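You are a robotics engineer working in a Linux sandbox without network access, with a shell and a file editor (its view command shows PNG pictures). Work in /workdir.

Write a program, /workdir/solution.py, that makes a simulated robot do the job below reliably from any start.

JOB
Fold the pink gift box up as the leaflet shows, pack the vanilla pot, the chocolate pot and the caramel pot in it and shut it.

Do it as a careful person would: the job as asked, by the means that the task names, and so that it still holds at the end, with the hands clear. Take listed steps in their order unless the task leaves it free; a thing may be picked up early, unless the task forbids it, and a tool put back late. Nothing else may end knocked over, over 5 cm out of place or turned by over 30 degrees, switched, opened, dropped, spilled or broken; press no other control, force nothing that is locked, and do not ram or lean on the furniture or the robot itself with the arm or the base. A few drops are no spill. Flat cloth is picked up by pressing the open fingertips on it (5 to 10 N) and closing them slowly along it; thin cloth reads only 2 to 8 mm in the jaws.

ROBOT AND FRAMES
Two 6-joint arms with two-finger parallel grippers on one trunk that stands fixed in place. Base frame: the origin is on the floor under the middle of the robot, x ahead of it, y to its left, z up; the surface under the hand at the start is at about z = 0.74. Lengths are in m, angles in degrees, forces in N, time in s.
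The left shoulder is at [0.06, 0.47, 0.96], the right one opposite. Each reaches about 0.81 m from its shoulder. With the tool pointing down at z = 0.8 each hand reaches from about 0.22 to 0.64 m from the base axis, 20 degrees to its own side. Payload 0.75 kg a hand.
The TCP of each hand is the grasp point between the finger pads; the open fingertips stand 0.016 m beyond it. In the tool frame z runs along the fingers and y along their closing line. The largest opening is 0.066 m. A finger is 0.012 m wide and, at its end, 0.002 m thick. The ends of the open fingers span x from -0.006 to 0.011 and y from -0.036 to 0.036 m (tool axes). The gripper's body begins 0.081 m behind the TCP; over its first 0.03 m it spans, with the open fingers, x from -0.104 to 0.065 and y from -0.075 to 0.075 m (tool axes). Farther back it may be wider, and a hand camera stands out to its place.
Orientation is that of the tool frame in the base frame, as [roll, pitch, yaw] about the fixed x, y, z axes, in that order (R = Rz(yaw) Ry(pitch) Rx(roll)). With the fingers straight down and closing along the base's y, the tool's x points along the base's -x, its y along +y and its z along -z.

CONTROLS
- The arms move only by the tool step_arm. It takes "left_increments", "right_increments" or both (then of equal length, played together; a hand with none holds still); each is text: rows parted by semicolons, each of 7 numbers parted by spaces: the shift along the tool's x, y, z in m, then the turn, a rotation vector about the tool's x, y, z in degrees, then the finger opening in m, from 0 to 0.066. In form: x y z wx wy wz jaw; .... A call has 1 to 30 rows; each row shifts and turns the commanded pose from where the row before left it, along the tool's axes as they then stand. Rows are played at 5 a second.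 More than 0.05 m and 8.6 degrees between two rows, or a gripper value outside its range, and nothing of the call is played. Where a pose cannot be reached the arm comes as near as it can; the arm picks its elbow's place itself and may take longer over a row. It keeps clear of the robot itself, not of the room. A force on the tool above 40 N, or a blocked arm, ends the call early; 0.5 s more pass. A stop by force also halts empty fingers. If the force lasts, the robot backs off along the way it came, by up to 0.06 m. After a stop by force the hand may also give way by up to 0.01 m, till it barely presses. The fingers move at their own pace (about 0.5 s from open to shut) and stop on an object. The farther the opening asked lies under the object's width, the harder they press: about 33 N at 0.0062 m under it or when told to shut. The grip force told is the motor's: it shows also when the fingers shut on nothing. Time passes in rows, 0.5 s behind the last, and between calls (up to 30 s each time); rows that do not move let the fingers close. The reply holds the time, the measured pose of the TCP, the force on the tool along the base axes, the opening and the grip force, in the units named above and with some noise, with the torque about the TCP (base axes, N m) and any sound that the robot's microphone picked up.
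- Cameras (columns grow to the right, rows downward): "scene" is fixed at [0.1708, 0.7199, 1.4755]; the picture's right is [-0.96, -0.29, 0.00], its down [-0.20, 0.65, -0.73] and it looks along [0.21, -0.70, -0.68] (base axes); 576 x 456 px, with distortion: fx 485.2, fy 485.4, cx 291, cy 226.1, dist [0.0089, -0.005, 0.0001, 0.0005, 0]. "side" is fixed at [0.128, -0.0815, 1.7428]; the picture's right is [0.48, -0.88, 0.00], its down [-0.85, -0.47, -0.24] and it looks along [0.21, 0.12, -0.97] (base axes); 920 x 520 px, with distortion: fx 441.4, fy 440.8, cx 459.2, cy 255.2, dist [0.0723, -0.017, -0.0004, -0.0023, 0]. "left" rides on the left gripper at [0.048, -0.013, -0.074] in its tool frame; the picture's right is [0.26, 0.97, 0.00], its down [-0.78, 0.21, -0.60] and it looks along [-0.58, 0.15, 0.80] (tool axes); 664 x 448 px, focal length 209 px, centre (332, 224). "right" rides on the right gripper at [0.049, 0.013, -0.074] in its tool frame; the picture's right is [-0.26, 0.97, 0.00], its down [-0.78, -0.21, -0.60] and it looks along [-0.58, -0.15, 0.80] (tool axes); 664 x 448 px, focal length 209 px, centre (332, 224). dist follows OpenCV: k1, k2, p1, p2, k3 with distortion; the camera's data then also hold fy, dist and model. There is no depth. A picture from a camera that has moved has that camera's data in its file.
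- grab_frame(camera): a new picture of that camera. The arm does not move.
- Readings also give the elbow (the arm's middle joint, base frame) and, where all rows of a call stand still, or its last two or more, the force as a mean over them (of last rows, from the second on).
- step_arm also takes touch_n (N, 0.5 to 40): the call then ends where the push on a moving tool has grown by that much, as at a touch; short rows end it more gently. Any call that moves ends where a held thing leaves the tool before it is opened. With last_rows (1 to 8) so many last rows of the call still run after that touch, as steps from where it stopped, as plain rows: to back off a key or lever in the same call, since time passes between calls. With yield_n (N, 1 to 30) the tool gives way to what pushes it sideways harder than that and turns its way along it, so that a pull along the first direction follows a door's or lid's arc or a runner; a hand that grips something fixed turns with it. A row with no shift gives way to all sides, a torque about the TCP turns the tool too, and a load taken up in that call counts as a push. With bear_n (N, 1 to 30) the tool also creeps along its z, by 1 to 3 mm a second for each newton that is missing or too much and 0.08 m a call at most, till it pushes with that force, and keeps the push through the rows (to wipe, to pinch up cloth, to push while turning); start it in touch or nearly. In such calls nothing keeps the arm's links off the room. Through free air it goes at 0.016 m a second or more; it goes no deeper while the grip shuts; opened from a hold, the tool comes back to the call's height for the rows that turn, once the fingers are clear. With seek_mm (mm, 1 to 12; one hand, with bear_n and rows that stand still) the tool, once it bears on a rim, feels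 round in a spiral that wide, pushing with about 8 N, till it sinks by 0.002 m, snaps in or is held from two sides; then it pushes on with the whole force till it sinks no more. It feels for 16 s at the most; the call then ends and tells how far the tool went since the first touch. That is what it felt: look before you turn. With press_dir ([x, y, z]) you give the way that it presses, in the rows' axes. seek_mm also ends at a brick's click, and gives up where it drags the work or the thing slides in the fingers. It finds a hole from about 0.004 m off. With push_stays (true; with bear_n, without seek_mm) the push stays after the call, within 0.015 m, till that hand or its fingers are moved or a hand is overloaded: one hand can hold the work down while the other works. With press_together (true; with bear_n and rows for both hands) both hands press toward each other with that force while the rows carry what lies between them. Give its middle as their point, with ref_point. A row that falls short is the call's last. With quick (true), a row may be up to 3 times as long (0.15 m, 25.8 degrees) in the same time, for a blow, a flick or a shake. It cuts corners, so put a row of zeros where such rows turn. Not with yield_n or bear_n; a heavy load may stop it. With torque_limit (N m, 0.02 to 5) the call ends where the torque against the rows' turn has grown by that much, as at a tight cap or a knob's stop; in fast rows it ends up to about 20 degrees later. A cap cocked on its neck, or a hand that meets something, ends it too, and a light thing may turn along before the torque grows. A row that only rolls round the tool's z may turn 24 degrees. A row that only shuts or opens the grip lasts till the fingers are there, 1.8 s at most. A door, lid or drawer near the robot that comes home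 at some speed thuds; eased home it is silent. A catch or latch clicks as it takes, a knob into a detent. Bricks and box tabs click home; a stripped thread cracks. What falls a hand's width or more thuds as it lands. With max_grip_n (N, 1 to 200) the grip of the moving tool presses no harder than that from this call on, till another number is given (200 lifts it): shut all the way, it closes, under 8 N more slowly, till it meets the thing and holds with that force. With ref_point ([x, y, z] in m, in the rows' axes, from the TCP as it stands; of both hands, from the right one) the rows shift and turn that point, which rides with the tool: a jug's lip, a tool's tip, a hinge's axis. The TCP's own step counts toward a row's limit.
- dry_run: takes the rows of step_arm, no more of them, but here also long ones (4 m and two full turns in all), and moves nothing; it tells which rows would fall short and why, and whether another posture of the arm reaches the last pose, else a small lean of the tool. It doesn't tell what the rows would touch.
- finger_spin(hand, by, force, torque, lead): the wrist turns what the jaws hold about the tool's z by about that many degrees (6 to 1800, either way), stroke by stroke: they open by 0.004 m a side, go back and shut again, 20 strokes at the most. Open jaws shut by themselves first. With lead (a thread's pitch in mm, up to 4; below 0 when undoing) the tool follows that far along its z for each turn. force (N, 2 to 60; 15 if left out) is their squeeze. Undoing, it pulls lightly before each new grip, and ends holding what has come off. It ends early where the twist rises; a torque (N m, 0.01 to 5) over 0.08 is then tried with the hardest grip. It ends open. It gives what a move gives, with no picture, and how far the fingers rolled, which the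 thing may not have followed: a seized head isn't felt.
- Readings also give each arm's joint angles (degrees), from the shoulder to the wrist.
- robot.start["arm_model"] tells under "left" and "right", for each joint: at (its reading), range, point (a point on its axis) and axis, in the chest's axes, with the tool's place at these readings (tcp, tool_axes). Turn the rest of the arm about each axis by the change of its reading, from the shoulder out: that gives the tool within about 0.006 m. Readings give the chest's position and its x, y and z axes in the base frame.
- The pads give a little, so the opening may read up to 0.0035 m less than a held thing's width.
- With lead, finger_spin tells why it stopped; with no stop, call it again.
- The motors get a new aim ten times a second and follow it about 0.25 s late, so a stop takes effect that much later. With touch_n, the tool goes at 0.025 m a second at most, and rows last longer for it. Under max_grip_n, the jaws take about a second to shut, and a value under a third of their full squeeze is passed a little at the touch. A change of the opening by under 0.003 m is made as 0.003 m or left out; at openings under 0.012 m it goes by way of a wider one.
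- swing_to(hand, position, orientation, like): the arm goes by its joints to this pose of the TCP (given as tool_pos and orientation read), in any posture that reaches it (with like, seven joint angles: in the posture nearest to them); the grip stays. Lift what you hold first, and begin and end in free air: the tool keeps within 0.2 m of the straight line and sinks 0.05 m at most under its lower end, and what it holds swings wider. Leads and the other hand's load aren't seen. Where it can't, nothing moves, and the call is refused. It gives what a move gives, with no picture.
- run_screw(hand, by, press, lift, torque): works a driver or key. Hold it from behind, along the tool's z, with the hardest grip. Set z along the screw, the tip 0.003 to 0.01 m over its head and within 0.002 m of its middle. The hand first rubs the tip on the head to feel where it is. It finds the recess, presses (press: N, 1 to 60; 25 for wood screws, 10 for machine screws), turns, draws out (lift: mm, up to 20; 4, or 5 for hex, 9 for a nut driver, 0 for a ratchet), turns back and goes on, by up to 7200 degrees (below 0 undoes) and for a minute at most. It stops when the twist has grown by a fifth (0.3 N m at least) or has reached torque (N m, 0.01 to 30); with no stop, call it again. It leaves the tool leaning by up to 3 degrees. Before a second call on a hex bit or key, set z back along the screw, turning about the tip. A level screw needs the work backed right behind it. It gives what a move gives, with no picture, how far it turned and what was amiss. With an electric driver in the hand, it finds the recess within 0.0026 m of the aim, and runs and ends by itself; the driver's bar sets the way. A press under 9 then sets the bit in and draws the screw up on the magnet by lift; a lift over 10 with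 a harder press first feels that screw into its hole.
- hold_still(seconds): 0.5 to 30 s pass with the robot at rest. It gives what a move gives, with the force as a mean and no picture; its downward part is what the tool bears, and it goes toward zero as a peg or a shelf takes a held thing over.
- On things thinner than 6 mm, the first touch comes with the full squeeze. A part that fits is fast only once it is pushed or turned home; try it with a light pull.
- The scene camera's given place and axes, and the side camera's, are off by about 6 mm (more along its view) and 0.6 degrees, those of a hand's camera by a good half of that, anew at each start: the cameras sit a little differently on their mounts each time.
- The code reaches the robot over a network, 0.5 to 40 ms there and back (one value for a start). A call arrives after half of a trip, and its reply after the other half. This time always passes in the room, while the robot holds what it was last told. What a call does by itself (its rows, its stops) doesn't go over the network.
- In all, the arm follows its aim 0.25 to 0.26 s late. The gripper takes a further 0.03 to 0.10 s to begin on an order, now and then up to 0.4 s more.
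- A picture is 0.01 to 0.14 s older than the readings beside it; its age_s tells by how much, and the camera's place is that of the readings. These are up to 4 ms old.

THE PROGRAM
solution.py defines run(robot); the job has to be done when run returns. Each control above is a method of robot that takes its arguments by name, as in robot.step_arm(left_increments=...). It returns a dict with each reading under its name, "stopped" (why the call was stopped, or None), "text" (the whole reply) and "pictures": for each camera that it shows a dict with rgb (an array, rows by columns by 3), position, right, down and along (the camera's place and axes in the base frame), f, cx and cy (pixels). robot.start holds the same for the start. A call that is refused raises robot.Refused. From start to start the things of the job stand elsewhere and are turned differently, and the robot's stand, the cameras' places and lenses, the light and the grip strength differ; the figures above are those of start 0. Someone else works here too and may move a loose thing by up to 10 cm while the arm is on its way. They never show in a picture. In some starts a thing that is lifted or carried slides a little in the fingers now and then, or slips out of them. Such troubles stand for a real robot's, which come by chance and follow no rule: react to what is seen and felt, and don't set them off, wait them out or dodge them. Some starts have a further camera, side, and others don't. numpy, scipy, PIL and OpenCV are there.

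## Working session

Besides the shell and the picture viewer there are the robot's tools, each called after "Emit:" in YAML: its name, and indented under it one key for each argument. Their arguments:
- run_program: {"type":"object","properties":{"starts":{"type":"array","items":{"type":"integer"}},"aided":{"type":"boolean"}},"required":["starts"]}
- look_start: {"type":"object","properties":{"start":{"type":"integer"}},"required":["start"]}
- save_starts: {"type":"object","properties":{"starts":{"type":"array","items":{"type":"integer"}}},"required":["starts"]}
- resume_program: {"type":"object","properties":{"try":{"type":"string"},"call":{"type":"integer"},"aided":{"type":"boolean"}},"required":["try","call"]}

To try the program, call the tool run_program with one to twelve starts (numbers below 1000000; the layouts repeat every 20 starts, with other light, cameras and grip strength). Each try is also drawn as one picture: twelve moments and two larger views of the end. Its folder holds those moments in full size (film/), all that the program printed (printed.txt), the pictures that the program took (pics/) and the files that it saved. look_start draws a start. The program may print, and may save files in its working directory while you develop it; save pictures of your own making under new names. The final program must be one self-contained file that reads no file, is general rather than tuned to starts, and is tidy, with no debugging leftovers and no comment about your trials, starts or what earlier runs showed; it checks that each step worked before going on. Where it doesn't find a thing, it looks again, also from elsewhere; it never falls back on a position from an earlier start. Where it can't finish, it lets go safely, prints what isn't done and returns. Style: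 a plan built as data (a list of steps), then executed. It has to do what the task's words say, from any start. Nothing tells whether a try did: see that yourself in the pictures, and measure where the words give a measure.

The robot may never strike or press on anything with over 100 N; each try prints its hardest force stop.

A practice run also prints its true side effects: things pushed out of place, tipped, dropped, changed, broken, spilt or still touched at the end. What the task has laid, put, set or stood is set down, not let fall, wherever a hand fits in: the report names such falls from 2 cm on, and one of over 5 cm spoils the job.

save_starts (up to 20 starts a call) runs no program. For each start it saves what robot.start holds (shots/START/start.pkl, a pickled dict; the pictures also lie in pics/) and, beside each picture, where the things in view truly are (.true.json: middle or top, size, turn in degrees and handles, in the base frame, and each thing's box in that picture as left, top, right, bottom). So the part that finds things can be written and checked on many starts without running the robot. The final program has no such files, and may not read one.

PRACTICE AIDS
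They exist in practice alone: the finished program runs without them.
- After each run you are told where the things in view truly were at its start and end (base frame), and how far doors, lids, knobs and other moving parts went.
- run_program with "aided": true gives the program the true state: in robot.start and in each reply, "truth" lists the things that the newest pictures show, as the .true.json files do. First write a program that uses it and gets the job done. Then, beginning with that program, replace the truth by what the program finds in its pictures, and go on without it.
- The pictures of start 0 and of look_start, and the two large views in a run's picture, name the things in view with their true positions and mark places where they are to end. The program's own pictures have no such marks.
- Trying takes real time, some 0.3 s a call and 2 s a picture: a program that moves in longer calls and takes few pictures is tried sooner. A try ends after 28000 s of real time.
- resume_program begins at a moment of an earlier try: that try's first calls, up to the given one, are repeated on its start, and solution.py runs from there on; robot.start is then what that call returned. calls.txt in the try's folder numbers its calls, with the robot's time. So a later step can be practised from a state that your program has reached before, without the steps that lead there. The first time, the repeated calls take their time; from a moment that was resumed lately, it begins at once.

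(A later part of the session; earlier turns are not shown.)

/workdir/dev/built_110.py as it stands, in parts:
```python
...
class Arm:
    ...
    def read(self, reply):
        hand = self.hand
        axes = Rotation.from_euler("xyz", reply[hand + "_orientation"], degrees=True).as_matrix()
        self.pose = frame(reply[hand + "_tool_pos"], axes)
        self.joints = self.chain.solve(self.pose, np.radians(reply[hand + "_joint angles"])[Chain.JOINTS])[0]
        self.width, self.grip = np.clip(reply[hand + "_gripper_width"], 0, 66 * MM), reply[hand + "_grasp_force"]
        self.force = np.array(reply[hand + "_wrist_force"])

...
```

View /workdir/dev/t.png

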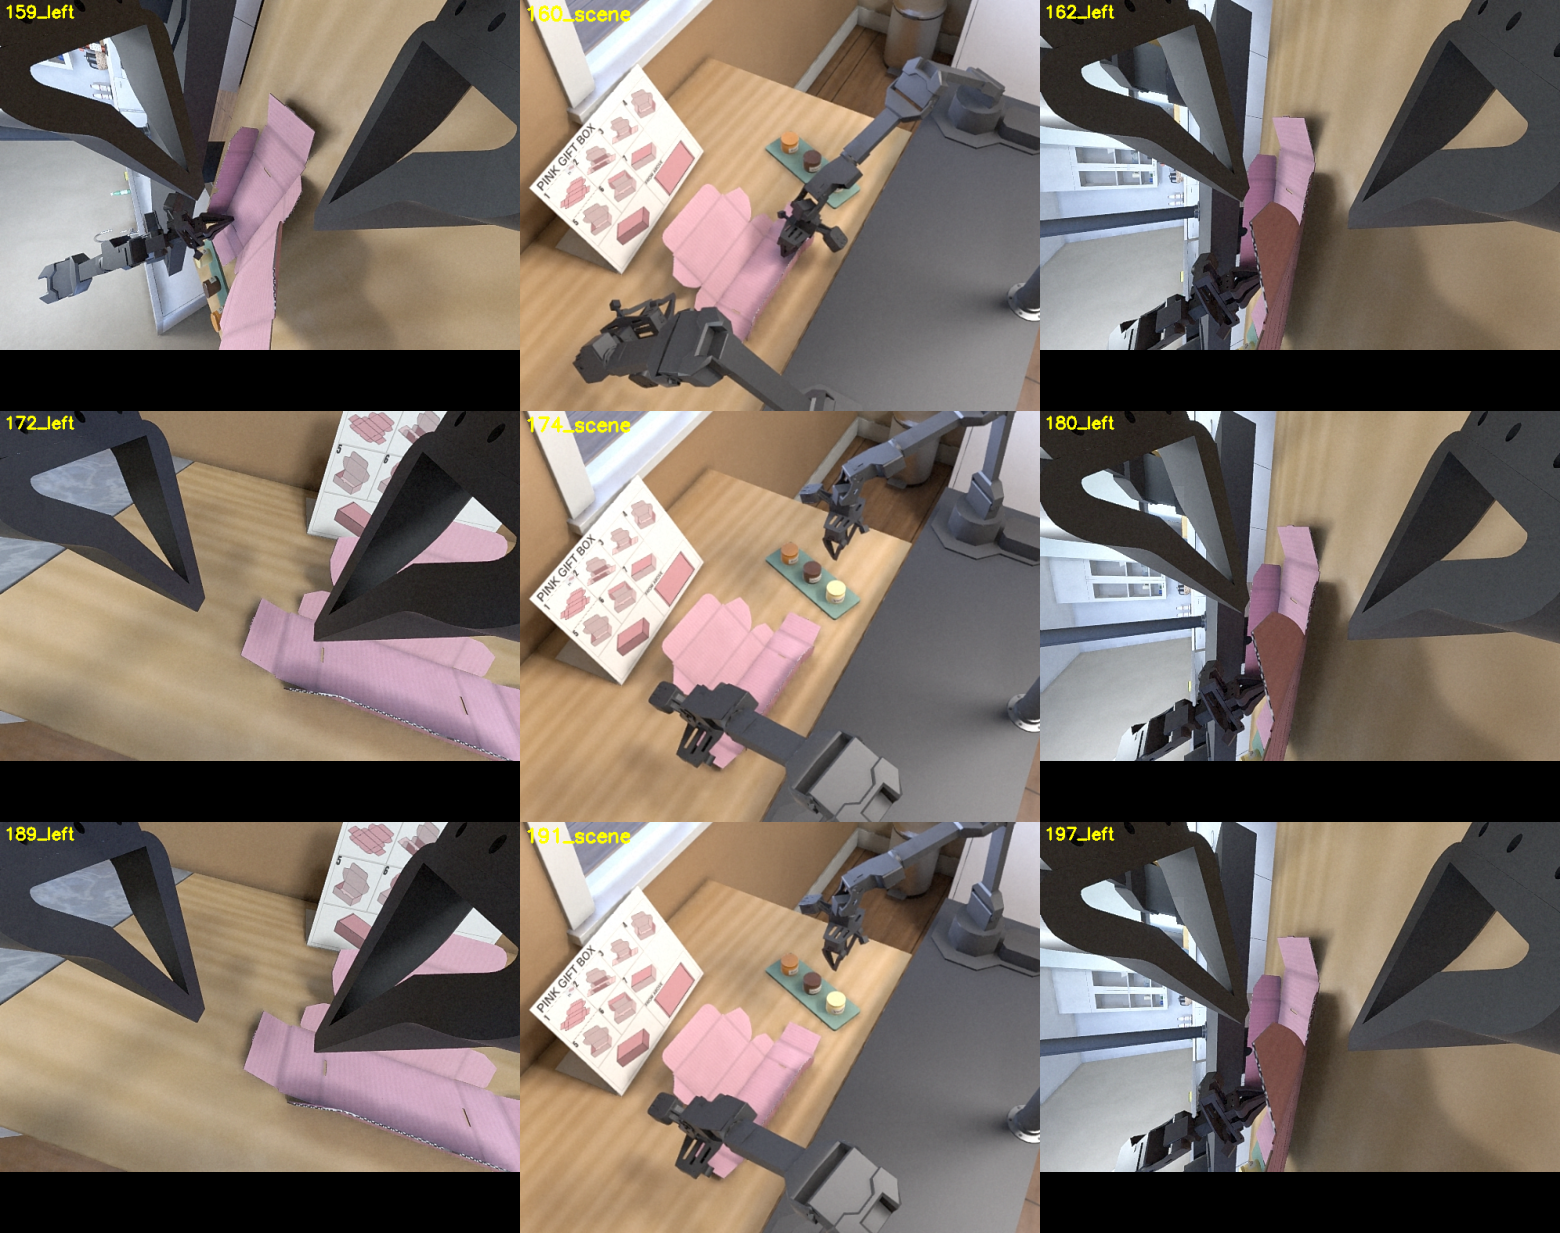

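```bash
cd /workdir; cmp solution.py dev/built_110.py && cat > solution.py <<'E'
def run(robot):
    s=robot.start
    print('start',s['left_gripper_width'],s['left_grasp_force'],s['right_gripper_width'],s['right_grasp_force'],s['stopped'])
    for k in range(6):
        r=robot.hold_still(seconds=0.5); print(r['left_gripper_width'],r['left_grasp_force'],r['right_gripper_width'],r['right_grasp_force'])
    r=robot.step_arm(left_increments='; '.join(['0 0 0 0 0 0 0']*4)); print(r['clock'],r['left_gripper_width'],r['left_grasp_force'])
E
```

```text
(no output)
```

Emit:
resume_program:
  try: "110_start94"
  call: 137

```text
start 94: the program ran to its end; ended at 335 s after 7 calls; force stops 0; side effects: gift box is still touched; gift box left dust is still touched; picture: runs/111_start94/film.png
truly, at the start (base frame, m): pink gift box middle [0.329, 0.191, 0.741], turned -113.0 degrees; vanilla pot middle [0.308, -0.147, 0.771], turned -122.0 degrees; pink gift box inside top [0.333, 0.19, 0.742], turned -113.0 degrees; chocolate pot middle [0.392, -0.178, 0.771], turned -110.0 degrees; caramel pot middle [0.477, -0.209, 0.771], turned -98.0 degrees; pink gift box back wall middle [0.402, 0.16, 0.741], turned to -0.0 degrees (shut 90.0, open 0.0); pink gift box lid middle [0.473, 0.129, 0.741], turned to -0.0 degrees (shut 90.0, open 0.0); pink gift box right back ear middle [0.351, 0.045, 0.741], turned to 0.0 degrees (shut 90.0, open 0.0); pink gift box right lid wing middle [0.428, 0.02, 0.741], turned to 0.0 degrees (shut 90.0, open 0.0); pot board middle [0.392, -0.178, 0.745], turned -110.0 degrees; pink gift box right outer wall middle [0.276, 0.068, 0.741], turned to -0.0 degrees (shut 90.0, open 0.0); pink gift box left back ear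 middle [0.45, 0.276, 0.741], turned to 0.0 degrees (shut 90.0, open 0.0); pink gift box tuck flap middle [0.542, 0.1, 0.741], turned to -0.0 degrees (shut 90.0, open 0.0); pink gift box front wall middle [0.257, 0.222, 0.741], turned to 0.0 degrees (shut 90.0, open 0.0); pink gift box left lid wing middle [0.521, 0.238, 0.741], turned to 0.0 degrees (shut 90.0, open 0.0); pink gift box right wall top middle [0.264, 0.04, 0.741], turned to -0.0 degrees (shut 90.0, open 0.0)
truly, at the end (base frame, m): pink gift box middle [0.351, 0.179, 0.741], turned -93.0 degrees; vanilla pot middle [0.308, -0.147, 0.771], turned -122.0 degrees; pink gift box inside top [0.355, 0.179, 0.742], turned -93.0 degrees; chocolate pot middle [0.392, -0.178, 0.771], turned -110.0 degrees; caramel pot middle [0.477, -0.209, 0.771], turned -98.0 degrees; pink gift box left lid wing middle [0.464, 0.288, 0.833], turned to 32.9 degrees (shut 90.0, open 0.0); pink gift box right front ear middle [0.287, 0.057, 0.767], turned to -11.5 degrees (shut 90.0, open 0.0); pink gift box right outer wall middle [0.344, 0.045, 0.741], turned to 0.1 degrees (shut 90.0, open 0.0); pink gift box left back ear middle [0.425, 0.301, 0.762], turned to 0.1 degrees (shut 90.0, open 0.0); pink gift box right wall top middle [0.343, 0.015, 0.741], turned to 1.0 degrees (shut 90.0, open 0.0); pink gift box front wall middle [0.298, 0.182, 0.769], turned to 84.4 degrees (shut 90.0, open 0.0); pink gift box right back ear middle [0.412, 0.05, 0.762], turned to 0.1 degrees (shut 90.0, open 0.0); pink gift box lid middle [0.467, 0.173, 0.825], turned to 1.4 degrees (shut 90.0, open 0.0); pink gift box right inner wall middle [0.341, -0.012, 0.752], turned to 23.2 degrees (shut 90.0, open 0.0); pink gift box back wall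 middle [0.419, 0.176, 0.763], turned to 51.7 degrees (shut 90.0, open 0.0); pink gift box left outer wall middle [0.358, 0.313, 0.741], turned to 0.0 degrees (shut 90.0, open 0.0)
truly, parts that move: pink gift box back wall turns from 90 (shut) to 0 (open) degrees: -0 at the start, -0.1 to 86.8 on the way, 51.7 at the end; pink gift box lid turns from 90 (shut) to 0 (open) degrees: -0 at the start, -0 to 6.8 on the way, 1.4 at the end; pink gift box right back ear turns from 90 (shut) to 0 (open) degrees: 0 at the start, 0 to 0.1 on the way, 0.1 at the end; pink gift box right lid wing turns from 90 (shut) to 0 (open) degrees: 0 at the start, 0 to 0.2 on the way, 0.2 at the end; pink gift box right outer wall turns from 90 (shut) to 0 (open) degrees: -0 at the start, -0.2 to 0.1 on the way, 0.1 at the end; pink gift box left back ear turns from 90 (shut) to 0 (open) degrees: 0 at the start, 0 to 0.1 on the way, 0.1 at the end; pink gift box tuck flap turns from 90 (shut) to 0 (open) degrees: -0 at the start, -0 to 0.3 on the way, 0.3 at the end; pink gift box front wall turns from 90 (shut) to 0 (open) degrees: 0 at the start, 0 to 148.6 on the way, 84.4 at the end
start 0.0 17.9 0.0 16.2 None
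0.0 17.2 0.0 16.4
0.0 16.6 0.0 15.6
0.0 17.8 0.0 15.9
0.0 16.9 0.0 16.3
0.0 17.3 0.0 16.0
0.0 17.0 0.0 15.9
335.1 0.0 17.9
```

```bash
cd /workdir; cp dev/built_110.py solution.py
```

```text
(no output)
```

```bash
cd /workdir && cmp solution.py dev/built_110.py && echo same && python3 -c "import ast;ast.parse(open('solution.py').read());print('parses')" && wc -l solution.py && grep -nE "open\(|pickle|np\.load|truth|imwrite|\.save\(" solution.py | head
```

```text
same
parses
2130 solution.py
```

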